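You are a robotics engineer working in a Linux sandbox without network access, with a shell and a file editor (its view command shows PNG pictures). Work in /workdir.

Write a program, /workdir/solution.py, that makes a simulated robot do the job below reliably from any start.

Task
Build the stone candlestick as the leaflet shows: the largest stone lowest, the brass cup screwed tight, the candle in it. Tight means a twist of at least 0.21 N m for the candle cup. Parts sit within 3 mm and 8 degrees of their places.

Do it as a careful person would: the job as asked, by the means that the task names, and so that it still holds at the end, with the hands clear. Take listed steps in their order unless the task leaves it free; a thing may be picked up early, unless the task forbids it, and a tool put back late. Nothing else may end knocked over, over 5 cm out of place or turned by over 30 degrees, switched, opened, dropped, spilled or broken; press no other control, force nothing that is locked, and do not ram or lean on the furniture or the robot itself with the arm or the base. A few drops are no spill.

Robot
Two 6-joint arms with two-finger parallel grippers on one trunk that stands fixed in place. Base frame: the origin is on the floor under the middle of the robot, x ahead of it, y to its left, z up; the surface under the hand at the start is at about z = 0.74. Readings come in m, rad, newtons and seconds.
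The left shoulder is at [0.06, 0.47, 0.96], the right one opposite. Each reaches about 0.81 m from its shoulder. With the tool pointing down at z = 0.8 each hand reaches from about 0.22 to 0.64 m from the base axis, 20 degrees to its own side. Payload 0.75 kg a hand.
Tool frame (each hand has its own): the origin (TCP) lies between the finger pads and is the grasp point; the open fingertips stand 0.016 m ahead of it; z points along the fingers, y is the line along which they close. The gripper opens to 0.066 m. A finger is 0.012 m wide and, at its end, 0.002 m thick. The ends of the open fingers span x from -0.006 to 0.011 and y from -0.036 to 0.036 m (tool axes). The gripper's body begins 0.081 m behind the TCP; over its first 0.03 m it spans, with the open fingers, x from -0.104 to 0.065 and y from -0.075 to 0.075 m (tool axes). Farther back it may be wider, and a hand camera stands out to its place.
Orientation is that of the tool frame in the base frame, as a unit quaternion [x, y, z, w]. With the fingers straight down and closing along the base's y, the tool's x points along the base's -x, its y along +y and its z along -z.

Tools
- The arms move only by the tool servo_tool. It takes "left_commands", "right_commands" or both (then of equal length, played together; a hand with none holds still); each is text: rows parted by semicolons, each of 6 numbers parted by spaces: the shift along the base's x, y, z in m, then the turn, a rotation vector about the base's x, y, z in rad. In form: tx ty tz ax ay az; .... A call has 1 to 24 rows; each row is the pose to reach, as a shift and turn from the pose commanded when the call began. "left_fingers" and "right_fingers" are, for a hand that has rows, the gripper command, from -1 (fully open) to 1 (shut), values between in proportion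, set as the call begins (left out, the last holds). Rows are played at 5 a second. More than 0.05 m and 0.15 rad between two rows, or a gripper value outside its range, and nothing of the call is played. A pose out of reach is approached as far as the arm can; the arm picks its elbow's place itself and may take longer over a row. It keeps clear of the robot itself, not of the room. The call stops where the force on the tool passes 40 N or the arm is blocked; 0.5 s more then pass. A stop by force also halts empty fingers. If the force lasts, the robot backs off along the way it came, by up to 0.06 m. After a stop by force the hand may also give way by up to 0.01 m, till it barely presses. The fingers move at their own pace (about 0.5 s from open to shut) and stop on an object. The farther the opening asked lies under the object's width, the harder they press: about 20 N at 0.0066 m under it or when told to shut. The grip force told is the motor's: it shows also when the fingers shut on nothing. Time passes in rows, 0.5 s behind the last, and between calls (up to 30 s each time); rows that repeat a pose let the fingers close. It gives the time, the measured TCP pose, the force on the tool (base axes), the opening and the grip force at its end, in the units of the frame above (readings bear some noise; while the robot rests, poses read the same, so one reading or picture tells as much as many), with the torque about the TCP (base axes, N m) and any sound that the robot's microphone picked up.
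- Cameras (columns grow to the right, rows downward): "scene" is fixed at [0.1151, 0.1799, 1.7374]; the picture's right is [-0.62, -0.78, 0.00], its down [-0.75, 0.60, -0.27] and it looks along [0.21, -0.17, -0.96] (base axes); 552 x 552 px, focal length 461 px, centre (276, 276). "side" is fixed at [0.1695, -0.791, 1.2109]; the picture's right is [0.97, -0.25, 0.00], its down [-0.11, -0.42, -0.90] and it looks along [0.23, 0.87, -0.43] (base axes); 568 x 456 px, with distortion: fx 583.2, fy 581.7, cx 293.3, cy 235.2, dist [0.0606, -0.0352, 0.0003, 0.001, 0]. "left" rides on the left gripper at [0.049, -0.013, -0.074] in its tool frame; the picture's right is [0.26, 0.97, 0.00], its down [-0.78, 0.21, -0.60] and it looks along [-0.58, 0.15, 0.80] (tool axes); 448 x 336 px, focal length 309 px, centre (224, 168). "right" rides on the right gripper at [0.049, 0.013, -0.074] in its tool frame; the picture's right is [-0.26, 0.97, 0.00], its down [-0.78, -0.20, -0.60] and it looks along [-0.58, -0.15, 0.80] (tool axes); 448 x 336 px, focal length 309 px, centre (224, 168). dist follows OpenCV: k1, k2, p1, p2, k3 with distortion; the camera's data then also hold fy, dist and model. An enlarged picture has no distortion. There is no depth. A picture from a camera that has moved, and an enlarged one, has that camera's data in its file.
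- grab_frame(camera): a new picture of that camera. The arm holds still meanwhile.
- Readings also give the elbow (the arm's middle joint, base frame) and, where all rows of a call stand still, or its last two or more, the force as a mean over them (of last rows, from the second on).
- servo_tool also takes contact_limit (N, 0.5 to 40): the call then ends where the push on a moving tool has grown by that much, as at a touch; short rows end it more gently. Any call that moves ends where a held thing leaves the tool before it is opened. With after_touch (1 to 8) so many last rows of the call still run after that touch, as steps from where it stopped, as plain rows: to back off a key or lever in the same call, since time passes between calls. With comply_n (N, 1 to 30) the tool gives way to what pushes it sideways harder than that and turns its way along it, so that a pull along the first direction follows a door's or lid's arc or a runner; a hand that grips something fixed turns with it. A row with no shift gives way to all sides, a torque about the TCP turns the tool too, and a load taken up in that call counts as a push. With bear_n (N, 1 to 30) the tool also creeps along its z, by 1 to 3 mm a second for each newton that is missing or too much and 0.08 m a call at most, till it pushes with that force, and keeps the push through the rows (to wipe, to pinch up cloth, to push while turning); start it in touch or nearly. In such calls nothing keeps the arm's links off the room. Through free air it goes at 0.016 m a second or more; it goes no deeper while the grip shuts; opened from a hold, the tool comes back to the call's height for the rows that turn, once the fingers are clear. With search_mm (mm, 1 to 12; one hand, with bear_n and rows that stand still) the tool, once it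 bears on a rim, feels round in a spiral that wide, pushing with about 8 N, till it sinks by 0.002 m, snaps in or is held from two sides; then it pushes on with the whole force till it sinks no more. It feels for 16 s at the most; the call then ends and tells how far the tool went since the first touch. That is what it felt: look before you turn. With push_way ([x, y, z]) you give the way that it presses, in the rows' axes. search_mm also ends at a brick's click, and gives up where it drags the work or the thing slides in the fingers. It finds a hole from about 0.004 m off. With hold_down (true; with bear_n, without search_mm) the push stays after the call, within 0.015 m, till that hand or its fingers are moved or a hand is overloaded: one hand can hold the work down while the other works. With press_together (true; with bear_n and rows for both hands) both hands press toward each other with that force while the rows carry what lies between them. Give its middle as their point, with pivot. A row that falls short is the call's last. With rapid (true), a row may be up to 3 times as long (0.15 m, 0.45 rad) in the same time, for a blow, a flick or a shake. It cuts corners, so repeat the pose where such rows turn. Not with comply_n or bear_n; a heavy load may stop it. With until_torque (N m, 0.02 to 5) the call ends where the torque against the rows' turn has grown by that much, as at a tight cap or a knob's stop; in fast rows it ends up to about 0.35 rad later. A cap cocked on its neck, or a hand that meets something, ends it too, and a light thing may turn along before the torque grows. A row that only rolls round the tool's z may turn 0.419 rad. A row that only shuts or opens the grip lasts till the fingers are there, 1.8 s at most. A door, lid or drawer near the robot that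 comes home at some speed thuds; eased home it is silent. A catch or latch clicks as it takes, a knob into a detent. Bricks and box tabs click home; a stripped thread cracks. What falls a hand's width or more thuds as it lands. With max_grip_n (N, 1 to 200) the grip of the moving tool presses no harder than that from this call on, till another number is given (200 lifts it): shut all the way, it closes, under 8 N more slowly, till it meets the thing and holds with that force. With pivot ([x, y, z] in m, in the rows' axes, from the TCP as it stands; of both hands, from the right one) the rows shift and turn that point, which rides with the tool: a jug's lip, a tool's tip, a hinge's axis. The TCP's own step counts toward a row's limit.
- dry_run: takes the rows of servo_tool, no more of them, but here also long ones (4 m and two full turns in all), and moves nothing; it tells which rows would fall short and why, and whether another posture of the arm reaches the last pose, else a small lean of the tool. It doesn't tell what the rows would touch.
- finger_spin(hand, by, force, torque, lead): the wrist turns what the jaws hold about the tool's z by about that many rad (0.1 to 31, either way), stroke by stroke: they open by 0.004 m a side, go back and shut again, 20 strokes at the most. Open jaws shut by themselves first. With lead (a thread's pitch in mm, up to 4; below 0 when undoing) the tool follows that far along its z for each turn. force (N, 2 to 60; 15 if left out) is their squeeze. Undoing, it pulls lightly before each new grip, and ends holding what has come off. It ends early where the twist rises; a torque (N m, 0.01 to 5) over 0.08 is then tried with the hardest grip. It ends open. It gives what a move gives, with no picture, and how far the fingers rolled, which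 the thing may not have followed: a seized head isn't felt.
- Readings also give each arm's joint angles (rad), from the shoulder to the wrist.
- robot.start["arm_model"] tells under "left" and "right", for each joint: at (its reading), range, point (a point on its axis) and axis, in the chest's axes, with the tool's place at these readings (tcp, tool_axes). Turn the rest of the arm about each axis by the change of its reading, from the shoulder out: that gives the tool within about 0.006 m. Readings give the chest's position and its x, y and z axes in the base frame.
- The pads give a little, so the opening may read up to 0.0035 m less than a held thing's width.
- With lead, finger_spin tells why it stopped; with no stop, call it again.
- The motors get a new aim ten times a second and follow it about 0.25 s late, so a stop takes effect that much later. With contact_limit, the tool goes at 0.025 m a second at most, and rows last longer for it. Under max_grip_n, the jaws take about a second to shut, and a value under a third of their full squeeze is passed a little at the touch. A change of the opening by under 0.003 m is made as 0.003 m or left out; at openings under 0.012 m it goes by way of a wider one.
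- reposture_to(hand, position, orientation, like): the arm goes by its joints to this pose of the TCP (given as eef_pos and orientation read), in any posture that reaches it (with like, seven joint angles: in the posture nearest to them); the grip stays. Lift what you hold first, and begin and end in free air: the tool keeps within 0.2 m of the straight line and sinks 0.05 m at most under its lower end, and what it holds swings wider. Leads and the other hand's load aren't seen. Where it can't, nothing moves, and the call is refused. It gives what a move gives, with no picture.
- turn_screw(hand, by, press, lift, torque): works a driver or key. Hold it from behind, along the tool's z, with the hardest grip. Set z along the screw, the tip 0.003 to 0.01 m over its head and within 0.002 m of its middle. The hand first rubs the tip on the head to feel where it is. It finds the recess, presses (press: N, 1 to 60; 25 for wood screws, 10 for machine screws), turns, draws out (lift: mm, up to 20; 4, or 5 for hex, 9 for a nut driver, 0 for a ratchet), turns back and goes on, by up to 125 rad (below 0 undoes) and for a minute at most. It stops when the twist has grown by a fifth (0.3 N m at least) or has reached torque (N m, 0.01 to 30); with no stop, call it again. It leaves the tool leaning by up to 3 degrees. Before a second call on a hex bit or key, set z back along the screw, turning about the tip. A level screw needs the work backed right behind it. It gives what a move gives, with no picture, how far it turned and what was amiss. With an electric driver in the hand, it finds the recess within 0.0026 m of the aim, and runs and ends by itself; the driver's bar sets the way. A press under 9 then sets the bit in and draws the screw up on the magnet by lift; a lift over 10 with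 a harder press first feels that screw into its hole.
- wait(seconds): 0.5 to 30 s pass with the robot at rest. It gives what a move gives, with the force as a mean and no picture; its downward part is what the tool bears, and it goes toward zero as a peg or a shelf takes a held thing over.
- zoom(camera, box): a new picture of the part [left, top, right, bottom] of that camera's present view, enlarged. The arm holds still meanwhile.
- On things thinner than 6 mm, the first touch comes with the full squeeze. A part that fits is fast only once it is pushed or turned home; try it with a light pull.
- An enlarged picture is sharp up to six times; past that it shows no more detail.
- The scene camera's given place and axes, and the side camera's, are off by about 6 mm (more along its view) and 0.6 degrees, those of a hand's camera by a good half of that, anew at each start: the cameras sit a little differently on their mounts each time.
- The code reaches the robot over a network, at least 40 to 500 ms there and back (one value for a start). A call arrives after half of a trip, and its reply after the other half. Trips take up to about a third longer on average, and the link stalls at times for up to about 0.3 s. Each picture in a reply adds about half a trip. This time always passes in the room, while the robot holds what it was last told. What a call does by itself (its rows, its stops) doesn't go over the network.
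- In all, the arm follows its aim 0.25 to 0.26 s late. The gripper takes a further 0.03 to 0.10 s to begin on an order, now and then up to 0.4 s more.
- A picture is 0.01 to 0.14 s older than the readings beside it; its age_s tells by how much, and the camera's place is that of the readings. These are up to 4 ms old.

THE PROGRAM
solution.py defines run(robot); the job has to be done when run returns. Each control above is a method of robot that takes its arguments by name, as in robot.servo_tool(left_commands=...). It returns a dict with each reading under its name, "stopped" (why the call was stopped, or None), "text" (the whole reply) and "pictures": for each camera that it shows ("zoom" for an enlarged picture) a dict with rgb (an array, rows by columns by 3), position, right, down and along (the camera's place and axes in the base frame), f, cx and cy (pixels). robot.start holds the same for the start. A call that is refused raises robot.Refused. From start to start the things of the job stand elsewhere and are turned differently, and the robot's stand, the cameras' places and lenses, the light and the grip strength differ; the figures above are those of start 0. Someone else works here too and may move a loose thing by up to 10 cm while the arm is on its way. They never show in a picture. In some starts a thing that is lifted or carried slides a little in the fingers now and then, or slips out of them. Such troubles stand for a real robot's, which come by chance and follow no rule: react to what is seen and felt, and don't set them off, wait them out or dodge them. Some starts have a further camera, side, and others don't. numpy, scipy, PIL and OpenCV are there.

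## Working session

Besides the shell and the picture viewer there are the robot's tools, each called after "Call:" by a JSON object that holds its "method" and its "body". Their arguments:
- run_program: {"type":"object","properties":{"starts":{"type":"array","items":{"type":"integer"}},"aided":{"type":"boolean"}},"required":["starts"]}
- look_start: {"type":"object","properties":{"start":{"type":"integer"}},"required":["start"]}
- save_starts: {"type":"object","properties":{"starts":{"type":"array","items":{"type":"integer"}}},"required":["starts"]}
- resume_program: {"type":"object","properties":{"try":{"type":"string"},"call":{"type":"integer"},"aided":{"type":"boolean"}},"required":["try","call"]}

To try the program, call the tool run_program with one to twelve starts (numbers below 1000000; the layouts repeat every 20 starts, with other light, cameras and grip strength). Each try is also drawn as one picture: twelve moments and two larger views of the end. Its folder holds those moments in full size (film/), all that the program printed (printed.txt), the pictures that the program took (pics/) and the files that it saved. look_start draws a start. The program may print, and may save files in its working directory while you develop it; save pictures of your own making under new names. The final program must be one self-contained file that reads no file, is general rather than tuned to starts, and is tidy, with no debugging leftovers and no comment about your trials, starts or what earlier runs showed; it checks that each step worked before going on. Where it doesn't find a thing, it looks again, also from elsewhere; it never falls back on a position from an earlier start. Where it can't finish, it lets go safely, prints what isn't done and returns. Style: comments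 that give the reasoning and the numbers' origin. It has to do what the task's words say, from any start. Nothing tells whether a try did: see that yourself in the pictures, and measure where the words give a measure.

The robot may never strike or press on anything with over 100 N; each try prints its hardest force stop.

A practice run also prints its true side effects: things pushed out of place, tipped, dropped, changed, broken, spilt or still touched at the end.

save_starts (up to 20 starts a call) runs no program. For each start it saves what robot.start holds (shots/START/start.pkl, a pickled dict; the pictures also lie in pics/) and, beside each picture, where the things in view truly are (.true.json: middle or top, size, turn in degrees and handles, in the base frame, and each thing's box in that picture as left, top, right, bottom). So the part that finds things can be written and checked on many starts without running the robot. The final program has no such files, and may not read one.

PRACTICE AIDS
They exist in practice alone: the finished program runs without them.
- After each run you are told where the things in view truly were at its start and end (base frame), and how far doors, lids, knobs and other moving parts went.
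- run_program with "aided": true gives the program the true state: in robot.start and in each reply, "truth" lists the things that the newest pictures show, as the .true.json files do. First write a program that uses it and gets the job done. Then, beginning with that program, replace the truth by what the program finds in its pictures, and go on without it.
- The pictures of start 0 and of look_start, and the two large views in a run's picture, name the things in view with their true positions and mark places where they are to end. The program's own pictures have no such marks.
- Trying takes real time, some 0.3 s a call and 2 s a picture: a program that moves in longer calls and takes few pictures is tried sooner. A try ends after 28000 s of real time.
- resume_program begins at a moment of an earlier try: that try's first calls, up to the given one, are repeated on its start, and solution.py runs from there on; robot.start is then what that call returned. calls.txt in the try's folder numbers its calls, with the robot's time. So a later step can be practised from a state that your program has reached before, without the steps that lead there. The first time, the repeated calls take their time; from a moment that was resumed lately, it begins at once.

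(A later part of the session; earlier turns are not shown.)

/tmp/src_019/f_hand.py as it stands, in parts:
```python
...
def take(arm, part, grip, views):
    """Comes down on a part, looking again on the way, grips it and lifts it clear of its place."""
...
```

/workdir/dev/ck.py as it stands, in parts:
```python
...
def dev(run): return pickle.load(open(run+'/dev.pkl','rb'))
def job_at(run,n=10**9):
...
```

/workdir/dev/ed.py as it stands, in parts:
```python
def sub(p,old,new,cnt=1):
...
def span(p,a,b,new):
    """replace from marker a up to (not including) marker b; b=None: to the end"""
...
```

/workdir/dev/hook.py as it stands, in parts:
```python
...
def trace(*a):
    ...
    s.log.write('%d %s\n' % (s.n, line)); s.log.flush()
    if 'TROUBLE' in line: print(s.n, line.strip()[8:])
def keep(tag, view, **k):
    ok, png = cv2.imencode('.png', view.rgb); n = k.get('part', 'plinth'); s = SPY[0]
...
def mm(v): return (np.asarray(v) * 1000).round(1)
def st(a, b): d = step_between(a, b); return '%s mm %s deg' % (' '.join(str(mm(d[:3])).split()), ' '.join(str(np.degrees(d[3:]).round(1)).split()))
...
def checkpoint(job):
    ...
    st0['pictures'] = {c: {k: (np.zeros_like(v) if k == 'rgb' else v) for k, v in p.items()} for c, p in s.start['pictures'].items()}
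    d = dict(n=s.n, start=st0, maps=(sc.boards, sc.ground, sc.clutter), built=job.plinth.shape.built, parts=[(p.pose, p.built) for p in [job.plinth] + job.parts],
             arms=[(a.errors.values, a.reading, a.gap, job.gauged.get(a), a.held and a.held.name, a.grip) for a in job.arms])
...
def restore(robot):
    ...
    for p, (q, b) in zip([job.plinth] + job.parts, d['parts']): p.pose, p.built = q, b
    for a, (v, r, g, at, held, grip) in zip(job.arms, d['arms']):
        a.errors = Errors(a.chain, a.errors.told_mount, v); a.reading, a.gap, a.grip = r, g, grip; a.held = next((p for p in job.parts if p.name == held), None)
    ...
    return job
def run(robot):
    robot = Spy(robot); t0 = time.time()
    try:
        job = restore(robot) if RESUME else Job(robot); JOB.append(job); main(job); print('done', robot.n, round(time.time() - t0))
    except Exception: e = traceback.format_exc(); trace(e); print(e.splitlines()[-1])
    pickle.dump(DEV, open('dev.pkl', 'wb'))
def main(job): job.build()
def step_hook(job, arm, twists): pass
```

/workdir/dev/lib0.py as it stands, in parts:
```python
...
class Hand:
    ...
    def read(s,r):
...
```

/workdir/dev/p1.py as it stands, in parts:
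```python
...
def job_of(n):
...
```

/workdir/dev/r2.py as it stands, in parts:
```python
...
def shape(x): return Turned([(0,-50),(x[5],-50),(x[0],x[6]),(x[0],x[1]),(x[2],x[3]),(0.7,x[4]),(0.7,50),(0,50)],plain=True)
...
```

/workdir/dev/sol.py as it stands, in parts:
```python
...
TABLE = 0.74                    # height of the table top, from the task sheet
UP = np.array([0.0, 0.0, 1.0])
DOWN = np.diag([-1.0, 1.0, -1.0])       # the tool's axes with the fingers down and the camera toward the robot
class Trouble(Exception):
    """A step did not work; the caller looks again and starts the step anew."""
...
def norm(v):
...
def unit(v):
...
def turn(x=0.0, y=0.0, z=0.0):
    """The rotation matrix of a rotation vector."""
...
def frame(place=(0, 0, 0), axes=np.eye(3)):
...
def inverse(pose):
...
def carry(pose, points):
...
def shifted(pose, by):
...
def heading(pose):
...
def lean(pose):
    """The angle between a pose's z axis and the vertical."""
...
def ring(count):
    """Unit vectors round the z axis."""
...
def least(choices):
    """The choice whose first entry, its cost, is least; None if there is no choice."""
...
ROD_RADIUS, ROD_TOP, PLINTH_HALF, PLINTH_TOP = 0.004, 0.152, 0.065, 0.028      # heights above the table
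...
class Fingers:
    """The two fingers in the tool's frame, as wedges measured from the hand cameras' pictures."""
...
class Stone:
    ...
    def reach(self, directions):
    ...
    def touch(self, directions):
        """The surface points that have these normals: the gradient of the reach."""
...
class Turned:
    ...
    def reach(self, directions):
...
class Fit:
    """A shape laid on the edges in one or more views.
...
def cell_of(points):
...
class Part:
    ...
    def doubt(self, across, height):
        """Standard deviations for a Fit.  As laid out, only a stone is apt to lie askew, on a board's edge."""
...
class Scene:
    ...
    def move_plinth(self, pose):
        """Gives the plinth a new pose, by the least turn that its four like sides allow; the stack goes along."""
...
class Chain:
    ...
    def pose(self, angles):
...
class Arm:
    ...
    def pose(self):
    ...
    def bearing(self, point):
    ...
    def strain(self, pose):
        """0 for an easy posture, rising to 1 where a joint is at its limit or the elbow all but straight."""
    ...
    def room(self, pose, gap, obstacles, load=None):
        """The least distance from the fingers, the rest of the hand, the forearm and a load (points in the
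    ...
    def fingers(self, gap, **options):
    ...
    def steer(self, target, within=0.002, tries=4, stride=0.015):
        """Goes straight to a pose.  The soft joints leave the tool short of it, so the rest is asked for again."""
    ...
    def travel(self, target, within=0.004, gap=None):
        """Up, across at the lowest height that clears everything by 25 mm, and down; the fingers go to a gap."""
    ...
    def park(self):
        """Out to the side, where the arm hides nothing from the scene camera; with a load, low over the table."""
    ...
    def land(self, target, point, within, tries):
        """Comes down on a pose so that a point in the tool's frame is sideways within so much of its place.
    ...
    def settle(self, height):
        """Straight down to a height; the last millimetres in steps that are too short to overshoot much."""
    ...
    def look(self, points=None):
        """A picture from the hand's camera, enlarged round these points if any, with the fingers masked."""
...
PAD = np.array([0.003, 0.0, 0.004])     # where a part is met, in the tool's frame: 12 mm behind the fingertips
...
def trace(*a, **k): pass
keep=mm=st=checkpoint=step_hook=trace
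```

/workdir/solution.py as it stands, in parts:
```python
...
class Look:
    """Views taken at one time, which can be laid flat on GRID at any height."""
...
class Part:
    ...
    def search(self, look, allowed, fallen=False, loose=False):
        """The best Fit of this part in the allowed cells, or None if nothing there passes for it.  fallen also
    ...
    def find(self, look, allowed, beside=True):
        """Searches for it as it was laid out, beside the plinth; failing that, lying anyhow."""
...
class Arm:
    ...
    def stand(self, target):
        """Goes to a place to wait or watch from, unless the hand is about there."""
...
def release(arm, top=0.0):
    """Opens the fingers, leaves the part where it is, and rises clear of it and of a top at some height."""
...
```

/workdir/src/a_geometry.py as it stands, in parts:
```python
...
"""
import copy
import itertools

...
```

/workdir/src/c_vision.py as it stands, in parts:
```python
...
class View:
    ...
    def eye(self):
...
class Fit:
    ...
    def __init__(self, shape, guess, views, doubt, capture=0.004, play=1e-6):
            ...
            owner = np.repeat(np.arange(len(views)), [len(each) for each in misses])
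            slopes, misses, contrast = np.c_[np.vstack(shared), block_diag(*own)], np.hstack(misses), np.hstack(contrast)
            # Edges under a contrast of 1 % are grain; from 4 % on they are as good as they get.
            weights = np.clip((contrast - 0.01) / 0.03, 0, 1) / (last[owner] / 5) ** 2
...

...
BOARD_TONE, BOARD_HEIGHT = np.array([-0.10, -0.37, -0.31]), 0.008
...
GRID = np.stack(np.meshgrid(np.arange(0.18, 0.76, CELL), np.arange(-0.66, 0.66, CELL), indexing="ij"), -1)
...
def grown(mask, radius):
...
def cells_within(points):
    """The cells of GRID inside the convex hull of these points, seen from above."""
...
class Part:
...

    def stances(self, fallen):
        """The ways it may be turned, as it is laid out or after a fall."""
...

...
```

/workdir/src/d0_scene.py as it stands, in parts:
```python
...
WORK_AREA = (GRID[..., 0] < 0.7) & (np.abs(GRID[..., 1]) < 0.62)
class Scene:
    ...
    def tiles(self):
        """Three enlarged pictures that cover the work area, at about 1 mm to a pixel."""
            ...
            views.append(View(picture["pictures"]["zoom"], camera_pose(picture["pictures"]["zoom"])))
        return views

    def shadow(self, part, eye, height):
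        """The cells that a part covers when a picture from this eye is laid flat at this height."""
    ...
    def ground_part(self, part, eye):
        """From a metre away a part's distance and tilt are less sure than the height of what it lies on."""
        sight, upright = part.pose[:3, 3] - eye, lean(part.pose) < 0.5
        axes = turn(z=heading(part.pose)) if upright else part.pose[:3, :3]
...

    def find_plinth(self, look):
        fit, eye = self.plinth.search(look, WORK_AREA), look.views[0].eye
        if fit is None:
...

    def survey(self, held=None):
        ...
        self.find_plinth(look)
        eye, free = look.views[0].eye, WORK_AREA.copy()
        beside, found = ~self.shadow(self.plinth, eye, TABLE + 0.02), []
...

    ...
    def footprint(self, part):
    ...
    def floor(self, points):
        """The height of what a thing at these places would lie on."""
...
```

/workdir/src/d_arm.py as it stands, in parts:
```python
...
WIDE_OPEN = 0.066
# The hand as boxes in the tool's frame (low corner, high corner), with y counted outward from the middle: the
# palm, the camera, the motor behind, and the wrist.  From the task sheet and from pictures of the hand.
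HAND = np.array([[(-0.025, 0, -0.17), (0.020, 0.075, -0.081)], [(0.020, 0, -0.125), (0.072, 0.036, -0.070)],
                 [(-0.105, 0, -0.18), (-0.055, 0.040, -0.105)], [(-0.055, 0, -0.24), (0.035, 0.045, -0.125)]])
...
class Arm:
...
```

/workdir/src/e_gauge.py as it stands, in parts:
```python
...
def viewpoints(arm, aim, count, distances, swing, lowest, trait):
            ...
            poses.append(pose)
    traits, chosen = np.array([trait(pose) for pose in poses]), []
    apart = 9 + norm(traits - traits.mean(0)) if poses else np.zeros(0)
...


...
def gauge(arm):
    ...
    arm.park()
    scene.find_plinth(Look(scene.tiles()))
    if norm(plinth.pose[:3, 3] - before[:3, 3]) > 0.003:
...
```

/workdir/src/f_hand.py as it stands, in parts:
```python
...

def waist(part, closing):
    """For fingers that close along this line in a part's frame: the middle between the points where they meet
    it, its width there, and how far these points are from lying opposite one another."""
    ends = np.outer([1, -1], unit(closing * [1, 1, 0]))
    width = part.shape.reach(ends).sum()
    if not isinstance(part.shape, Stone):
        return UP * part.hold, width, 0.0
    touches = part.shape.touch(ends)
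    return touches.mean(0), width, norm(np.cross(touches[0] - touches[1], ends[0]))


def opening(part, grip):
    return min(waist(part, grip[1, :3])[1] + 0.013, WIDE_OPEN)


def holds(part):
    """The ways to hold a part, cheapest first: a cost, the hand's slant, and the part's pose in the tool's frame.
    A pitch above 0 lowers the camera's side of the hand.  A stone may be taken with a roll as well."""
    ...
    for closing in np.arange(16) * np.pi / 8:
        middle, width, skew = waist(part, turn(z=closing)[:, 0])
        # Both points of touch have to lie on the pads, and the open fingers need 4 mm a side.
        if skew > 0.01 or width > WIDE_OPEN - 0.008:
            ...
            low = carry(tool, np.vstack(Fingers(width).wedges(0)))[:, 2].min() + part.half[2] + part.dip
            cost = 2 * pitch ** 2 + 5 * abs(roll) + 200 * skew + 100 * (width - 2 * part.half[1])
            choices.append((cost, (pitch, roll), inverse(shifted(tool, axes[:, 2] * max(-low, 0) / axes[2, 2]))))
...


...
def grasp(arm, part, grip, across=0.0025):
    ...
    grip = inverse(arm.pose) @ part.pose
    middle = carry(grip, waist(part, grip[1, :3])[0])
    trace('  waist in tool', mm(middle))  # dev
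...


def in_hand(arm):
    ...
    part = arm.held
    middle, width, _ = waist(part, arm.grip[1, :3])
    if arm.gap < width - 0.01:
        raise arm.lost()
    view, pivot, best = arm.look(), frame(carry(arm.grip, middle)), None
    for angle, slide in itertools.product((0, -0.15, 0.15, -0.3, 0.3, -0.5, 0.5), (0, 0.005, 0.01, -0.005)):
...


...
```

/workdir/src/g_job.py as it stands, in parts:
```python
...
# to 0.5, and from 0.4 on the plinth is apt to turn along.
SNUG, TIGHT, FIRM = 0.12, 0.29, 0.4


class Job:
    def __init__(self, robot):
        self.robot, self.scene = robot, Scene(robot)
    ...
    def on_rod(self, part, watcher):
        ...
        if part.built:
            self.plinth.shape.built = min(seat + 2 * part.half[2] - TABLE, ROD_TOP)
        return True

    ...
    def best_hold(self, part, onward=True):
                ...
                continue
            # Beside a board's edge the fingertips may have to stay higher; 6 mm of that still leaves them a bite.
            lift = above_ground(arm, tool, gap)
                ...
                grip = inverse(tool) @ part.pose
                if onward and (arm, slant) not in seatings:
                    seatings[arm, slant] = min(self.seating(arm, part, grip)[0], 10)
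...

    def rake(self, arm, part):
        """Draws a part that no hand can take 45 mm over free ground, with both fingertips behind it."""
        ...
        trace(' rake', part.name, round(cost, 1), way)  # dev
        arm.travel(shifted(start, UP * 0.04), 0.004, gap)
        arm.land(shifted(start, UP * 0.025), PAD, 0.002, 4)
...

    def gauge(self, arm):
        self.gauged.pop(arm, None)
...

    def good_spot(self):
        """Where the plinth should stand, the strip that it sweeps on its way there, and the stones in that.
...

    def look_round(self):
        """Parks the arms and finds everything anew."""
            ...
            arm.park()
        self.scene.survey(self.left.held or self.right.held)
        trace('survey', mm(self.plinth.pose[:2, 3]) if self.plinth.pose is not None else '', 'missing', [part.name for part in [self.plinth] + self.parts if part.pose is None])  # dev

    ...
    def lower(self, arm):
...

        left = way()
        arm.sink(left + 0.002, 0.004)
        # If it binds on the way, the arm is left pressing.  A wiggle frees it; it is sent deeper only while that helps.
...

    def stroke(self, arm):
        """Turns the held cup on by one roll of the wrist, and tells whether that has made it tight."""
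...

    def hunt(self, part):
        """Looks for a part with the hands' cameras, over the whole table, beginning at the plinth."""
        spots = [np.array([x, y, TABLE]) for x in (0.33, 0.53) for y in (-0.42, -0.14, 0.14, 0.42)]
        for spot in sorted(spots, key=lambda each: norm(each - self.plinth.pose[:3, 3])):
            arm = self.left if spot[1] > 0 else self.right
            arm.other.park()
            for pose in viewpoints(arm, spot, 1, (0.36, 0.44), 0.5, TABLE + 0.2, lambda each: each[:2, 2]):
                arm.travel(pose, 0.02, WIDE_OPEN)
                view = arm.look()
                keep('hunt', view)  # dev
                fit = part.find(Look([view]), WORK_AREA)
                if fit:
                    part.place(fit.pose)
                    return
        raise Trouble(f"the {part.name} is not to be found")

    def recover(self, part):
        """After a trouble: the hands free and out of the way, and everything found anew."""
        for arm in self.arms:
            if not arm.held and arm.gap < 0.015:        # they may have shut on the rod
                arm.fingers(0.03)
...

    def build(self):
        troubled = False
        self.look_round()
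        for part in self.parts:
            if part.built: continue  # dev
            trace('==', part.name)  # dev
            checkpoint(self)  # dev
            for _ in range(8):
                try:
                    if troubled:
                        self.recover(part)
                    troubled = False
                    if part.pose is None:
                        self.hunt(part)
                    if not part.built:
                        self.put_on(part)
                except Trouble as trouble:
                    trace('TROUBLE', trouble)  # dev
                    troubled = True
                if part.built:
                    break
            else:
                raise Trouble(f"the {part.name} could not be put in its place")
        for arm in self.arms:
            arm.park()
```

```bash
cd /workdir && cp -r src /tmp/src_025 && cat > /tmp/e1.py <<'E'
import sys; sys.path.insert(0,'dev')
from ed import *
sub('g_job.py','min(seat + 2 * part.half[2] - TABLE, ROD_TOP)','min(seat + part.rise - TABLE, ROD_TOP)')
sub('d_arm.py','HAND = np.array([[(-0.025, 0, -0.17)','HAND = np.array([[(-0.036, 0, -0.17)')
sub('d_arm.py','From the task sheet and from pictures of the hand.','From the task sheet, and from measuring the hand.')
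# lower
span('g_job.py','        left = way()\n','    def stroke(self, arm):','''        arm.sink(way() + 0.002, 0.004)
        # If it binds on the way, the arm is left pressing.  It is wiggled for as long as that helps.
        left = np.inf
        for _ in range(4):
            in_hand(arm)
            before, left = left, way()
            trace('  lower', mm(left), 'of', mm((arm.pose @ arm.grip)[2, 3] - part.half[2] - self.seat(part)))  # dev
            if left < 0.003 or left > before - 0.002:
                return
            arm.wiggle(0.002)

''')
# touches and bite
span('f_hand.py','def waist(part, closing):','def holds(part):','''def waist(part, closing):
    """The two points where fingers that close along this line in a part's frame meet it, and its width there."""
    ends = np.outer([1, -1], unit(closing * [1, 1, 0]))
    touches = part.shape.touch(ends) if isinstance(part.shape, Stone) else ends * part.half[1] + UP * part.hold
    return touches, part.shape.reach(ends).sum()


def opening(part, grip):
    return min(waist(part, grip[1, :3])[1] + 0.013, WIDE_OPEN)


def bite(part, grip):
    """How far the shorter reaching fingertip comes past the point where it meets a part."""
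    return Fingers.tip[0, 2] - carry(grip, waist(part, grip[1, :3])[0])[:, 2].max()


''')
sub('f_hand.py','''        middle, width, skew = waist(part, turn(z=closing)[:, 0])
''','''        touches, width = waist(part, turn(z=closing)[:, 0])
        middle, skew = touches.mean(0), abs((touches[0] - touches[1]) @ turn(z=closing)[:, 1])
''')
sub('f_hand.py','middle = carry(grip, waist(part, grip[1, :3])[0])','middle = carry(grip, waist(part, grip[1, :3])[0].mean(0))')
sub('f_hand.py','''    middle, width, _ = waist(part, arm.grip[1, :3])
''','''    touches, width = waist(part, arm.grip[1, :3])
''')
sub('f_hand.py','frame(carry(arm.grip, middle)), None','frame(carry(arm.grip, touches.mean(0))), None')
sub('f_hand.py','cost = 2 * pitch ** 2 + 5 * abs(roll) +','cost = 2 * pitch ** 2 + 3 * abs(roll) +')
span('g_job.py',"            # Beside a board's edge the fingertips may","                if onward and (arm, slant)",'''            # Beside a board's edge the fingertips may have to stay higher, but they must reach the part's waist.
            tool = shifted(tool, UP * above_ground(arm, tool, gap))
            grip = inverse(tool) @ part.pose
            cost += 200 * max(0.007 - bite(part, grip), 0)
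            cost += effort(arm, [shifted(tool, UP * height) for height in (0, 0.02, 0.04)], gap, obstacles)
            if np.isfinite(cost) and bite(part, grip) > -0.001:
''')
E
python3 /tmp/e1.py && sed -n '/def best_hold/,/return best/p' src/g_job.py; cat dev/ed.py
```

```text
    def best_hold(self, part, onward=True):
        """The cost, arm and grip for taking a part; with onward, one that also puts it on is much preferred."""
        obstacles, seatings, best = self.scene.obstacles(part), {}, None
        for (cost, slant, grip), arm in itertools.product(holds(part), self.arms):
            if best and cost > best[0]:
                break
            tool, gap = part.pose @ inverse(grip), opening(part, grip)
            if arm.strain(tool) >= 1:
                continue
            # Beside a board's edge the fingertips may have to stay higher, but they must reach the part's waist.
            tool = shifted(tool, UP * above_ground(arm, tool, gap))
            grip = inverse(tool) @ part.pose
            cost += 200 * max(0.007 - bite(part, grip), 0)
            cost += effort(arm, [shifted(tool, UP * height) for height in (0, 0.02, 0.04)], gap, obstacles)
            if np.isfinite(cost) and bite(part, grip) > -0.001:
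                if onward and (arm, slant) not in seatings:
                    seatings[arm, slant] = min(self.seating(arm, part, grip)[0], 10)
                twist = abs(wrap(heading(tool @ frame(axes=DOWN)) - arm.bearing(tool[:3, 3])))
                best = least(filter(None, [best, (cost + 0.1 * twist + seatings.get((arm, slant), 0), arm, grip)]))
        return best
def sub(p,old,new,cnt=1):
    p='/workdir/src/'+p; s=open(p).read(); assert s.count(old)>=1,(p,old); open(p,'w').write(s.replace(old,new,cnt))
def span(p,a,b,new):
    """replace from marker a up to (not including) marker b; b=None: to the end"""
    p='/workdir/src/'+p; s=open(p).read(); i=s.index(a); j=len(s) if b is None else s.index(b,i+1); open(p,'w').write(s[:i]+new+s[j:])
```

```bash
cd /workdir && cat > /tmp/e2.py <<'E'
import sys; sys.path.insert(0,'dev')
from ed import *
span('g_job.py','    def rake(self, arm, part):','    def gauge(self, arm):','''    def rakings(self, arm, part, shift):
        """The ways to shift a part with both fingertips behind it: a cost and the tool's first and last pose."""
        obstacles, skin, way = self.scene.obstacles(part), carry(part.pose, part.skin), unit(shift)
        edge, gap = part.pose[:3, 3] + way * ((skin - part.pose[:3, 3]) @ way).min(), 1.1 * part.half[1]
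        for facing, pitch, behind in itertools.product((1, -1), (0, 0.3, 0.6, 0.8, -0.3), (0.011, 0.02, 0.03)):
            axes = turn(z=np.arctan2(*facing * way[1::-1])) @ turn(y=-pitch) @ DOWN
            tips = np.linspace(edge - behind * way, edge + shift, 8)
            tips[:, 2] = self.scene.floor(tips).max() + 0.005
            start, end = (frame(place - axes @ Fingers.tip.mean(0), axes) for place in tips[[0, -1]])
            if tips[0, 2] < part.pose[2, 3] + 0.005:
                yield (effort(arm, [start, shifted(start, UP * 0.03)], gap, np.vstack([obstacles, skin]))
                       + effort(arm, [end], gap, obstacles) + 20 * behind), start, end

    def rake(self, arm, part):
        """Draws a part that no hand can take 45 mm over free ground, to where it is easier to take."""
        scene, lying, skin, choices = self.scene, part.pose, carry(part.pose, part.skin), []
        taken = grown(scene.taken(part) | ~scene.ground, 0.003) & ~grown(scene.footprint(part), 0.006)
        for shift in 0.045 * ring(16):
            if (cells_within(np.vstack([skin, skin + shift])) & taken).any():
                continue
            cost, start, end = least(self.rakings(arm, part, shift)) or [np.inf] * 3
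            if np.isfinite(cost):
                # It had best end on level ground, in easy reach, and not have to climb a board's edge.
                floors = scene.floor(GRID[cells_within(skin + shift)])
                part.pose = part.resting(lying[:3, 3] + shift, floors.max())
                cost += (300 * floors.std() + 100 * max(floors.max() - skin[:, 2].min(), 0) + scene.random.random() / 3
                         + 10 * abs(norm(part.pose[:2, 3] - arm.chain.shoulder[:2]) - 0.45)
                         + min((self.best_hold(part, onward=False) or [6])[0], 6))
                choices.append((cost, start, end, part.pose))
                part.pose = lying
        if not choices:
            raise Trouble(f"no hand can take the {part.name} where it lies")
        cost, start, end, goal = least(choices)
        trace(' rake', part.name, round(cost, 1), mm((goal - lying)[:3, 3]))  # dev
        arm.travel(shifted(start, UP * 0.04), 0.004, 1.1 * part.half[1])
        arm.land(shifted(start, UP * 0.025), PAD, 0.002, 4)
        arm.settle(start[2, 3])
        arm.steer(end, 0.006, 2, stride=0.004)
        arm.steer(shifted(arm.pose, UP * 0.04 + 0.1 * (start - end)[:3, 3]), 0.01)
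        part.pose, part.handled = goal, True

''')
sub('c_vision.py','    def stances(self, fallen):','''    def resting(self, place, floor):
        """Its pose when it has come to rest at a place, on a floor of that height."""
        axes = turn(z=heading(self.pose)) if lean(self.pose) < 0.5 else self.pose[:3, :3]
        return frame([*place[:2], floor - (self.skin @ axes[2]).min()], axes)

    def stances(self, fallen):''')
span('d0_scene.py','        sight, upright = part.pose','    def find_plinth(self, look):','''        def seen_at(height):
            return eye + (part.pose[:3, 3] - eye) * (height - eye[2]) / (part.pose[2, 3] - eye[2])

        if lean(part.pose) < 0.5 and not part.handled and isinstance(part.shape, Turned):    # on its peg or in its ring
            part.pose = frame(seen_at(TABLE + part.rest))
            return
        above = part.resting(eye, 0.0)[2, 3]
        place = seen_at(TABLE + PLINTH_TOP + above)
        if self.floor(place) < TABLE + PLINTH_TOP:
            place = seen_at(TABLE + BOARD_HEIGHT / 2 + above)
        part.pose = part.resting(place, self.floor(place))

''')
E
python3 /tmp/e2.py && python3 dev/build.py && cat > dev/h5.py <<'E'
from ck import *
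import time
run='runs/025_start0'; j=job_at(run,258); D=dev(run); p=j.parts[2]; a=j.left; sc=j.scene
class Stop(Exception): pass
def tr(*x): print(*x); 
sol.trace=tr; sol.mm=mm
def stop(*x): raise Stop
a.travel=stop
for n in (268,283,320):
    p.pose=[d for d in D if d['tag']=='exam' and d['n']==n][0]['fit']; t=time.time()
    h=j.best_hold(p); print(n,h and (h[0],bite(p,h[2])))
    try: j.rake(a,p)
    except (Stop,Trouble) as e: print(e,time.time()-t)
E
python3 dev/h5.py
```

```text
1884 lines
268 None
 rake red stone 4.0 [-37.4  25.    3.7]
 4.359472990036011
283 None
 rake red stone 6.1 [-44.1   8.8   9.7]
 1.5435576438903809
320 None
no hand can take the red stone where it lies 0.7090518474578857
```

```bash
cd /workdir && cat >> dev/h5.py <<'E'
ob=sc.obstacles(p); skin=carry(p.pose,p.skin); gap=1.1*p.half[1]
print('leaflet x min', [c[:,0].min() for c in sc.clutter[1:] if abs(c[:,1]).min()<.25][:1])
for shift in .045*ring(16)[4:10]:
    o=[]
    way=unit(shift); edge=p.pose[:3, 3] + way * ((skin - p.pose[:3, 3]) @ way).min()
    for facing, pitch, behind in itertools.product((1, -1), (0, 0.3, 0.6, 0.8, -0.3), (0.011, 0.02, 0.03)):
        axes = turn(z=np.arctan2(*facing * way[1::-1])) @ turn(y=-pitch) @ DOWN
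        tips = np.linspace(edge - behind * way, edge + shift, 8); tips[:, 2] = sc.floor(tips).max() + 0.005
        s, e = (frame(place - axes @ Fingers.tip.mean(0), axes) for place in tips[[0, -1]])
        if a.strain(s)<1: o.append((pitch,behind,int(tips[0,2]*1000),round(float(a.strain(e)),1),*[round(1000*a.room(x,gap,y)) for x,y in((s,ob),(s,skin),(shifted(s,UP*.03),ob),(e,ob))]))
    print(way,o)
E
python3 dev/h5.py | tail -7
```

```text
leaflet x min [np.float64(0.6040000000000003)]
[-0.2   0.98  0.  ] [(0.6, 0.011, 745, 0.0, 0, 1, 0, 0), (0.8, 0.011, 745, 0.0, 0, 0, 0, 0), (0.8, 0.02, 745, 0.0, 0, 1, 0, 0), (0.8, 0.03, 745, 0.0, 0, 1, 0, 0)]
[-0.56  0.83  0.  ] [(0.6, 0.011, 745, 0.2, 0, 0, 0, 2), (0.6, 0.02, 745, 0.2, 0, 2, 0, 2), (0.6, 0.03, 745, 0.2, 0, 2, 0, 2), (0.8, 0.011, 745, 0.5, 0, 0, 1, 1), (0.8, 0.02, 745, 0.5, 0, 0, 0, 1), (0.8, 0.03, 745, 0.5, 0, 1, 0, 1)]
[-0.83  0.56  0.  ] [(0.6, 0.011, 745, 0.8, 0, 0, 2, 2), (0.6, 0.02, 745, 0.8, 0, 2, 0, 2), (0.6, 0.03, 745, 0.8, 0, 2, 0, 2)]
[-0.98  0.2   0.  ] [(0.6, 0.011, 745, 0.2, 0, 0, 4, 2), (0.6, 0.02, 745, 0.2, 0, 2, 0, 2), (0.6, 0.03, 745, 0.2, 0, 2, 0, 2), (0.8, 0.011, 745, 0.5, 1, 0, 4, 1), (0.8, 0.02, 745, 0.5, 0, 0, 0, 1), (0.8, 0.03, 745, 0.5, 0, 1, 0, 1)]
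[-0.98 -0.2   0.  ] [(0.6, 0.011, 745, 0.0, 0, 0, 2, 2), (0.8, 0.011, 745, 0.0, 0, 0, 2, 1), (0.8, 0.02, 745, 0.0, 0, 0, 0, 1), (0.8, 0.03, 745, 0.0, 0, 1, 0, 1)]
[-0.83 -0.56  0.  ] []
```

```bash
cd /workdir && cat > /tmp/e3.py <<'E'
import sys; sys.path.insert(0,'dev')
from ed import *
span('g_job.py','    def rakings(self, arm, part, shift):','    def rake(self, arm, part):','''    def rakings(self, arm, part, shift):
        """The ways to shift a part with the fingertips behind it: a cost, their gap, and the first and last pose.
        Side by side they lead it best; shut, they can push it sideways where there is no room for that."""
        obstacles, skin, way = self.scene.obstacles(part), carry(part.pose, part.skin), unit(shift)
        edge = part.pose[:3, 3] + way * ((skin - part.pose[:3, 3]) @ way).min()
        hands = [(np.arctan2(*facing * way[1::-1]), 1.1 * part.half[1], 0) for facing in (1, -1)]
        hands += [(arm.bearing(edge) + off, 0.004, 2) for off in (0, -0.5, 0.5)]
        for (yaw, gap, cost), pitch, behind in itertools.product(hands, (0, 0.3, 0.6, -0.3), (0.011, 0.02, 0.03)):
            axes = turn(z=yaw) @ turn(y=-pitch) @ DOWN
            tips = np.linspace(edge - behind * way, edge + shift, 8)
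            tips[:, 2] = self.scene.floor(tips).max() + 0.005
            start, end = (frame(place - axes @ Fingers.tip.mean(0), axes) for place in tips[[0, -1]])
            if tips[0, 2] < part.pose[2, 3] + 0.005:
                cost += effort(arm, [start, shifted(start, UP * 0.03)], gap, np.vstack([obstacles, skin]))
                yield cost + effort(arm, [end], gap, obstacles) + 20 * behind, gap, start, end

''')
sub('g_job.py','cost, start, end = least(self.rakings(arm, part, shift)) or [np.inf] * 3','cost, *stroke = least(self.rakings(arm, part, shift)) or [np.inf]')
sub('g_job.py','choices.append((cost, start, end, part.pose))','choices.append((cost, *stroke, part.pose))')
sub('g_job.py','cost, start, end, goal = least(choices)','cost, gap, start, end, goal = least(choices)')
sub('g_job.py','0.004, 1.1 * part.half[1])','0.004, gap)')
sub('g_job.py',"mm((goal - lying)[:3, 3]))  # dev","mm((goal - lying)[:3, 3]), 'gap', mm(gap))  # dev")

span('g_job.py','    def good_spot(self):','    def look_round(self):','''    def towing(self, spot, *cleared):
        """The cheapest way to draw the plinth to a spot by its rod: a cost, the arm, and the tool's four poses.
        The rod is held low so that the plinth does not tip, with the hand slanted so that the palm misses it."""
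        plinth, obstacles, choices = self.plinth, self.scene.obstacles(self.plinth, *cleared), []
        place = plinth.pose[:3, 3] + UP * max(0.065, plinth.shape.built + 0.022)
        shift = np.r_[spot - place[:2], 0]
        for arm, pitch, off in itertools.product(self.arms, (0.6, 0.7, 0.8), (0, -0.4, 0.4, -0.8, 0.8)):
            tool = frame(place, turn(z=arm.bearing(place) + off) @ turn(y=-pitch) @ DOWN)
            back = -0.06 * unit(tool[:3, 2] * [1, 1, 0]) + UP * 0.02
            poses = [shifted(tool, by) for by in (back, 0, shift, shift + back)]
            cost = effort(arm, [*poses[1:3], shifted(tool, shift / 2)], 0.03, obstacles) + pitch + abs(off)
            if min(arm.room(pose, WIDE_OPEN, obstacles) for pose in poses[::3]) > 0.005:
                choices.append((cost, arm, poses))
        return least(choices) or [np.inf]

    def good_spot(self):
        """Where the plinth should be drawn to, the strip that it sweeps on its way there, and the stones in that;
        None if it had best stay.

        The cup is spun with the tool upright, which an arm can do to 0.56 m from its shoulder; the other parts
        go on with the hand slanted, to 0.66 m.  The cup and the other fittings lie on the right.
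        """
        plinth, scene, here = self.plinth, self.scene, self.plinth.pose[:2, 3]
        near, far = (norm(GRID - arm.chain.shoulder[:2]) for arm in (self.right, self.left))
        costs = (np.maximum(near - 0.535, 0) / 0.02) ** 2 + (np.maximum(far - 0.6, 0) / 0.05) ** 2
        loose = [part for part in self.parts if not part.built and part.pose is not None]
        prints, walls = [scene.footprint(part) for part in loose], grown(scene.boards | ~scene.ground, 0.006)
        corners = carry(plinth.pose, plinth.shape.corners * 1.06)
        walls &= ~grown(cells_within(corners), 0.008)
        # A move has to be worth its trouble, the more so with stones on the rod.
        worth, choices = costs[cell_of(here)] - (4 if self.parts[0].built else 1), []
        for spot in GRID[::5, ::5][((costs < min(worth, 6)) & (norm(GRID - here) > 0.02))[::5, ::5]]:
            moved = corners + np.r_[spot - here, 0]
            strip = cells_within(np.vstack([corners, moved]))
            if spot[0] > 0.33 and not (strip & walls).any():
                strip = grown(strip, 0.008) | grown(cells_within(moved), 0.025)
                blocking = [part for part, cells in zip(loose, prints) if (cells & strip).any()]
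                cost = costs[cell_of(spot)] + 3 * norm(spot - here) + 0.7 * len(blocking)
                if cost < worth and all(isinstance(part.shape, Stone) for part in blocking):
                    choices.append((cost, spot, strip, blocking))
        return next((choice[1:] for choice in sorted(choices, key=lambda choice: choice[0])
                     if np.isfinite(self.towing(choice[1], *choice[3])[0])), None)

    def slide(self, spot):
        """Draws the plinth along the table to a spot."""
        plinth, (cost, arm, (before, start, end, after)) = self.plinth, self.towing(spot)
        trace('slide', arm.side, round(cost, 2), mm(plinth.pose[:2, 3]), mm(spot))  # dev
        if arm not in self.gauged:
            self.gauge(arm)
            return
        arm.other.park()
        arm.travel(before, gap=WIDE_OPEN)
        view = arm.look()
        fit = Fit(plinth.shape, plinth.pose, [view], plinth.doubt(0.003, 0.003), 0.005)
        trace(' rod', round(fit.match, 2), st(plinth.pose, fit.pose))  # dev
        keep('rod', view, fit=fit.pose)  # dev
        if fit.match < 0.4:
            raise Trouble("the plinth is not where it was")
        arm.steer(start, 0.002, stride=0.008)
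        arm.fingers(0.0)
        trace(' gap', mm(arm.gap))  # dev
        held = 0.003 < arm.gap < 0.012
        if held:
            arm.steer(end, 0.005, 2, stride=0.005)
        arm.fingers(WIDE_OPEN)
        arm.steer(shifted(arm.pose, (after - end)[:3, 3]), 0.008)
        self.scene.move_plinth(shifted(plinth.pose, (end - start)[:3, 3] * held))
        self.look_round()

    def prepare(self):
        """Has the plinth within reach of both arms, and both gauged on it where it now stands."""
        # With more than two stones on, the rod can only be held so high up that the plinth would tip.
        for _ in range(0 if self.parts[2].built else 10):
            move = self.good_spot()
            if move is None:
                break
            spot, strip, blocking = move
            trace('spot', mm(spot), [part.name for part in blocking])  # dev
            if blocking:
                self.put_down(self.pick(blocking[0], onward=False), strip)
            else:
                self.slide(spot)
        for arm in self.arms:
            if arm not in self.gauged or (norm(self.gauged[arm][:3, 3] - self.plinth.pose[:3, 3]) > 0.03
                                          and not self.parts[0].built):
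                self.gauge(arm)

''')
E
python3 /tmp/e3.py && python3 dev/build.py && python3 dev/h5.py | head -6; cat > dev/p1b.py <<'E'
from p1 import *
for n in eval(sys.argv[1]) if len(sys.argv)>1 else range(20):
    j=job_of(n); t=time.time(); mv=j.good_spot(); here=j.plinth.pose[:2,3].copy(); t1=time.time()-t
    spot,strip,bl=mv or (here,None,[]); tw=j.towing(spot,*bl) if mv else None
    j.plinth.pose=shifted(j.plinth.pose,np.r_[spot-here,0]); o=''
    for p in j.parts:
        if p.pose is None: continue
        h=j.best_hold(p) if p not in bl else None
        o+=' %s%s:%s'%(p.name[:3],'(%d)'%np.degrees(lean(p.pose)) if lean(p.pose)>.03 else '','--' if p in bl else 'NONE' if h is None else '%s%.1f/%d/b%d'%(h[1].side[0],h[0],np.degrees(lean(inverse(h[2])@frame(axes=DOWN))).round(),1000*bite(p,h[2])))
        p.pose=j.on_axis(p,j.seat(p)); p.built=True
    print(n,(spot*100).round(),round(norm(spot-here)*100),tw and '%s%.1f'%(tw[1].side[0],tw[0]),[round(norm(spot-a.chain.shoulder[:2]),2).item() for a in j.arms],o,'%.1f %.1fs'%(t1,time.time()-t))
E
python3 dev/p1b.py
```

```text
1893 lines
268 None
 rake red stone 4.0 [-37.4  25.    3.7] gap 25.8
 4.510153293609619
283 None
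 rake red stone 6.3 [-44.1   8.8   9.7] gap 25.8
 2.4662632942199707
0 [38. -4.] 11 l1.2 [0.6, 0.54]  gre:-- whi:l2.3/17/b8 red(21):NONE tan:l1.4/17/b6 bla:l1.3/17/b6 col:r0.6/0/b6 dri:r0.3/0/b11 cup:r0.2/0/b11 can:r0.1/9/b11 1.7 4.1s
1 [39. -3.] 20 l1.1 [0.6, 0.55]  gre:-- whi:l1.8/17/b8 red:l1.2/17/b7 tan:l2.3/9/b6 bla:l1.3/17/b6 col:r0.6/0/b6 dri:r0.4/0/b11 cup:r0.3/9/b11 can:r0.1/9/b11 0.4 3.3s
2 [38. -4.] 17 l1.1 [0.6, 0.54]  gre:l2.2/34/b9 whi:l2.7/17/b8 red:-- tan:l1.6/17/b6 bla:l2.2/17/b6 col:r0.6/0/b6 dri:r0.3/0/b11 cup:r0.2/0/b11 can:r0.1/9/b11 0.6 4.0s
3 [38. -4.] 11 l1.1 [0.6, 0.54]  gre:l2.2/34/b8 whi(15):l1.4/26/b7 red:l1.2/17/b7 tan:-- bla:l1.5/17/b6 col:r0.6/0/b6 dri:r0.3/0/b11 cup:r0.2/0/b11 can:r0.1/9/b11 1.2 4.3s
4 [38. -4.] 9 l1.1 [0.6, 0.54]  gre:l2.2/34/b8 whi:l1.6/17/b8 red:r1.1/0/b8 tan:l1.3/17/b6 bla:l1.3/17/b6 col:r0.6/0/b6 dri:r0.3/0/b11 cup:r0.2/0/b11 can:r0.1/9/b11 1.5 5.2s
5 [38. -4.] 8 l1.1 [0.6, 0.54]  gre:l2.2/34/b8 whi:l1.4/26/b7 red:l2.1/17/b7 tan:-- bla:l1.4/17/b6 col:r0.6/0/b6 dri:r0.3/0/b11 cup:r0.4/9/b11 can:r0.1/9/b11 0.8 5.1s
6 [38. -4.] 15 r1.1 [0.6, 0.54]  gre:l3.3/35/b2 whi:l2.1/17/b8 red:-- tan:l2.2/17/b6 bla:l1.3/17/b6 col:r0.6/0/b6 dri:r0.3/0/b11 cup:r0.2/0/b11 can:r0.1/9/b11 2.2 5.4s
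7 [36.  1.] 21 l1.1 [0.55, 0.57]  gre(25):l3.0/34/b2 whi(15):l1.8/0/b3 red:-- tan:l1.1/9/b6 bla:l1.0/0/b7 col:r0.8/9/b6 dri:r0.4/9/b11 cup:r0.3/9/b11 can:r0.3/17/b11 0.2 3.6s
8 [38. -4.] 9 l1.2 [0.6, 0.54]  gre(24):l2.7/34/b3 whi:l2.6/17/b8 red:l1.1/17/b7 tan:l1.5/17/b6 bla:l1.3/17/b6 col:r0.6/0/b6 dri:r0.3/0/b11 cup:r0.2/0/b11 can:r0.1/9/b11 1.3 5.3s
9 [35. -2.] 13 l1.1 [0.57, 0.54]  gre:-- whi:l2.6/17/b8 red:-- tan(12):l1.1/9/b6 bla:l1.1/9/b6 col:r0.6/0/b6 dri:r0.3/0/b11 cup:r0.2/0/b11 can:r0.1/9/b11 0.7 3.5s
10 [37. -5.] 10 r1.5 [0.61, 0.52]  gre(16):-- whi:l1.4/26/b7 red:r1.1/0/b8 tan:-- bla:l1.3/17/b6 col:r0.6/0/b6 dri:r0.3/0/b11 cup:r0.3/0/b11 can:r0.1/0/b11 1.3 3.9s
11 [34. -7.] 6 l1.1 [0.61, 0.49]  gre(6):l2.1/34/b6 whi:l1.4/17/b8 red:l1.2/17/b7 tan:l2.4/17/b1 bla:l1.3/17/b6 col:r0.6/0/b6 dri:r0.3/0/b11 cup:r0.3/0/b11 can:r0.1/0/b11 0.5 5.0s
12 [38. -4.] 10 l1.3 [0.6, 0.54]  gre(21):l2.7/27/b3 whi:l1.8/17/b8 red:l3.3/12/b1 tan(29):l2.2/17/b1 bla:l1.3/17/b6 col:r0.6/0/b6 dri:r0.3/0/b11 cup:r0.2/0/b11 can:r0.1/9/b11 1.1 5.2s
13 [38. -4.] 14 r1.1 [0.6, 0.54]  gre(15):l2.1/34/b9 whi:l1.4/26/b7 red:l1.3/17/b7 tan(15):l1.5/17/b5 bla:l1.3/17/b6 col:r0.6/0/b6 dri:r0.3/0/b11 cup:r0.2/0/b11 can:r0.1/9/b11 0.6 4.1s
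14 [38. -4.] 10 l1.1 [0.6, 0.54]  gre:l2.2/34/b8 whi:l2.0/17/b8 red:l1.2/17/b7 tan:l2.3/17/b6 bla:l1.3/17/b6 col:r0.6/0/b6 dri:r0.3/0/b11 cup:r0.2/0/b11 can:r0.1/9/b11 1.0 4.6s
15 [38. -4.] 11 l1.1 [0.6, 0.54]  gre:l2.2/34/b8 whi(19):l1.5/17/b5 red:-- tan:l1.8/17/b6 bla:l1.3/17/b6 col:r0.6/0/b6 dri:r0.3/0/b11 cup:r0.2/0/b11 can:r0.1/9/b11 1.7 5.0s
16 [41. -7.] 12 l0.7 [0.64, 0.53]  gre:l3.4/35/b3 whi:l1.4/26/b7 red(21):r0.6/9/b8 tan:r1.0/9/b6 bla:l1.9/26/b5 col:r0.6/0/b6 dri:r0.3/0/b11 cup:r0.2/0/b11 can:r0.1/9/b11 1.6 5.7s
17 [35. -2.] 16 r1.5 [0.57, 0.54]  gre:l2.3/34/b8 whi:l1.4/17/b8 red:-- tan(21):l1.0/17/b7 bla:l1.0/9/b6 col:r0.6/0/b6 dri:r0.3/0/b11 cup:r0.2/0/b11 can:r0.1/9/b11 2.0 5.2s
18 [38. -4.] 10 l1.2 [0.6, 0.54]  gre:l2.4/34/b8 whi(17):l0.9/26/b8 red:l1.1/17/b7 tan:l1.4/17/b6 bla:l1.7/17/b6 col:r0.6/0/b6 dri:r0.3/0/b11 cup:r0.2/0/b11 can:r0.1/9/b11 1.2 4.4s
19 [38. -4.] 14 r1.2 [0.6, 0.54]  gre:-- whi:l3.6/12/b0 red:-- tan:l1.3/17/b6 bla:l1.3/17/b6 col:r0.6/0/b6 dri:r0.3/0/b11 cup:r0.2/0/b11 can:r0.1/9/b11 1.3 3.6s
```

```bash
cd /workdir && python3 dev/h5.py | sed -n 7,9p; cat > /tmp/e4.py <<'E'
import sys; sys.path.insert(0,'dev')
from ed import *
span('d0_scene.py','    def find_plinth(self, look):','        eye, free = look','''    def find_plinth(self, look):
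        """Notes where the plinth stands, and tells whether it was seen."""
        fit, eye = self.plinth.search(look, WORK_AREA), look.views[0].eye
        if fit:
            sight = fit.pose[:3, 3] - eye
            self.move_plinth(frame(eye + sight * (TABLE - eye[2]) / sight[2], turn(z=heading(fit.pose))))
        return fit is not None

    def survey(self, look, held):
        """Finds the loose parts again, the boards, and whatever else stands on the table."""
        for view in look.views: keep('tile', view)  # dev
''')
sub('d0_scene.py','''        return views

    def shadow''','''        return Look(views)

    def shadow''')
sub('e_gauge.py','scene.find_plinth(Look(scene.tiles()))','scene.find_plinth(scene.tiles())')
sub('g_job.py','''        self.scene.survey(self.left.held or self.right.held)
''','''        look = self.scene.tiles()
        if not self.scene.find_plinth(look):
            self.hunt(self.plinth)
        self.scene.survey(look, self.left.held or self.right.held)
''')
span('g_job.py','    def hunt(self, part):','    def recover(self, part):','''    def hunt(self, part):
        """Looks for a thing with the hands' cameras, over the whole table, beginning in its middle."""
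        for y, x in itertools.product((-0.14, 0.14, -0.42, 0.42), (0.33, 0.53)):
            arm = self.left if y > 0 else self.right
            arm.other.park()
            for pose in viewpoints(arm, np.array([x, y, TABLE]), 1, (0.36, 0.44), 0.5, TABLE + 0.25, heading):
                arm.stand(pose)
                look = Look([arm.look()])
                keep('hunt', look.views[0])  # dev
                if part is self.plinth:
                    if self.scene.find_plinth(look, loose=True):
                        return
                    continue
                fit = part.find(look, WORK_AREA & ~self.scene.taken(part) | self.scene.footprint(self.plinth))
                if fit:
                    part.place(fit.pose)
                    return
        raise Trouble(f"the {part.name} is not to be found")

''')
sub('d0_scene.py','def find_plinth(self, look):','def find_plinth(self, look, loose=False):')
sub('d0_scene.py','self.plinth.search(look, WORK_AREA)','self.plinth.search(look, WORK_AREA, loose=loose)')
sub('e_gauge.py','traits, chosen = np.array([trait(pose) for pose in poses]), []','traits, chosen = np.array([np.ravel(trait(pose)) for pose in poses]), []')
span('g_job.py','    def build(self):',None,'''    def build(self):
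        """Puts the parts on in turn.  Whatever goes wrong, the hands are cleared and the part is begun anew."""
        unsure = True
        unsure = self.plinth.pose is None  # dev
        for part in self.parts:
            if part.built: continue  # dev
            trace('==', part.name)  # dev
            for _ in range(ATTEMPTS):
                try:
                    if unsure:
                        self.recover(part)
                    unsure = False
                    checkpoint(self)  # dev
                    if part.pose is None:
                        self.hunt(part)
                    if not part.built:
                        self.put_on(part)
                except MISHAPS as mishap:
                    print(f"At the {part.name}: {mishap}.")
                    trace('TROUBLE', mishap, '' if isinstance(mishap, Trouble) else traceback.format_exc())  # dev
                    unsure = True
                if part.built:
                    break
            else:
                return

    def withdraw(self):
        """Leaves nothing in the hands, and takes them away."""
        for arm in self.arms:
            with contextlib.suppress(*MISHAPS):
                if arm.held:
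                    self.put_down(arm)
            with contextlib.suppress(*MISHAPS):
                arm.park()
                if arm.held:        # no good place was found, so it is set down beside the work
                    arm.sink(carry(arm.pose @ arm.grip, arm.held.skin)[:, 2].min() - TABLE - 0.005, 0.005)
                    release(arm)


def run(robot):  # dev
    pass  # dev
''')
sub('g_job.py','''def run(robot):  # dev
    pass  # dev
''','''def run(robot):
    job = Job(robot)
    job.build()
    job.withdraw()
    undone = [part.name for part in job.parts if not part.built]
    print(f"Not done: {', '.join(undone)}." if undone else "The candlestick is built.")
''')
sub('g_job.py','SNUG, TIGHT, FIRM = 0.12, 0.29, 0.4\n','''SNUG, TIGHT, FIRM = 0.12, 0.29, 0.4
ATTEMPTS = 10       # for each part; the cup takes two at least, one to set it on and one to screw it down
# A picture that shows nothing of what is sought in it may also end in an error of arithmetic.
MISHAPS = Trouble, ValueError, IndexError, cv2.error
''')
sub('a_geometry.py','import copy\n','import contextlib\nimport copy\n')
E
python3 /tmp/e4.py; python3 - <<'E'
s=open('/workdir/dev/hook.py').read()
s=s.replace("def main(job): job.build()","def main(job): job.build(); job.withdraw(); print([p.name for p in job.parts if not p.built])")
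s=s.replace("    if 'TROUBLE' in line: print(s.n, line.strip()[8:])\n","")
s=s.replace("parts=[(p.pose, p.built) for p in [job.plinth] + job.parts],","parts=[(p.pose, p.built) for p in [job.plinth] + job.parts], more=[(p.handled, p.skin, getattr(p.shape, 'waves', None)) for p in job.parts], tight=job.tight,")
s=s.replace("    for a, (v, r, g, at, held, grip) in zip","    job.tight = d.get('tight', False)\n    for p, (h, sk, w) in zip(job.parts, d.get('more', [])):\n        p.handled, p.skin = h, sk\n        if w is not None: p.shape.waves = w\n    for a, (v, r, g, at, held, grip) in zip")
open('/workdir/dev/hook.py','w').write(s)
E
python3 dev/build.py hook; awk 'length>120 && !/# dev$/ {print FILENAME": "FNR": "length}' src/*.py; python3 -m pyflakes solution.py 2>&1 | head
```

```text
320 None
 rake red stone 10.3 [-25.   37.4   1.5] gap 4.0
 1.2348589897155762
1922 lines
src/c_vision.py: 92: 121
python3.13: No module named pyflakes
```

```bash
cd /workdir && cat > /tmp/e5.py <<'E'
import sys; sys.path.insert(0,'dev')
from ed import *
sub('g_job.py','''                if part is self.plinth:
                    if self.scene.find_plinth(look, loose=True):
                        return
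                    continue
                fit = part.find(look, WORK_AREA & ~self.scene.taken(part) | self.scene.footprint(self.plinth))
''','''                if part is self.plinth and self.scene.find_plinth(look, loose=True):
                    return
                fit = part is not self.plinth and part.find(look, WORK_AREA)
''')
sub('c_vision.py','''            slopes, misses, contrast = np.c_[np.vstack(shared), block_diag(*own)], np.hstack(misses), np.hstack(contrast)
''','''            slopes = np.c_[np.vstack(shared), block_diag(*own)]
            misses, contrast = np.hstack(misses), np.hstack(contrast)
''')
E
python3 /tmp/e5.py; python3 dev/build.py hook; python3 -c "import ast;ast.parse(open('/workdir/solution.py').read())"
```

```text
1921 lines
```

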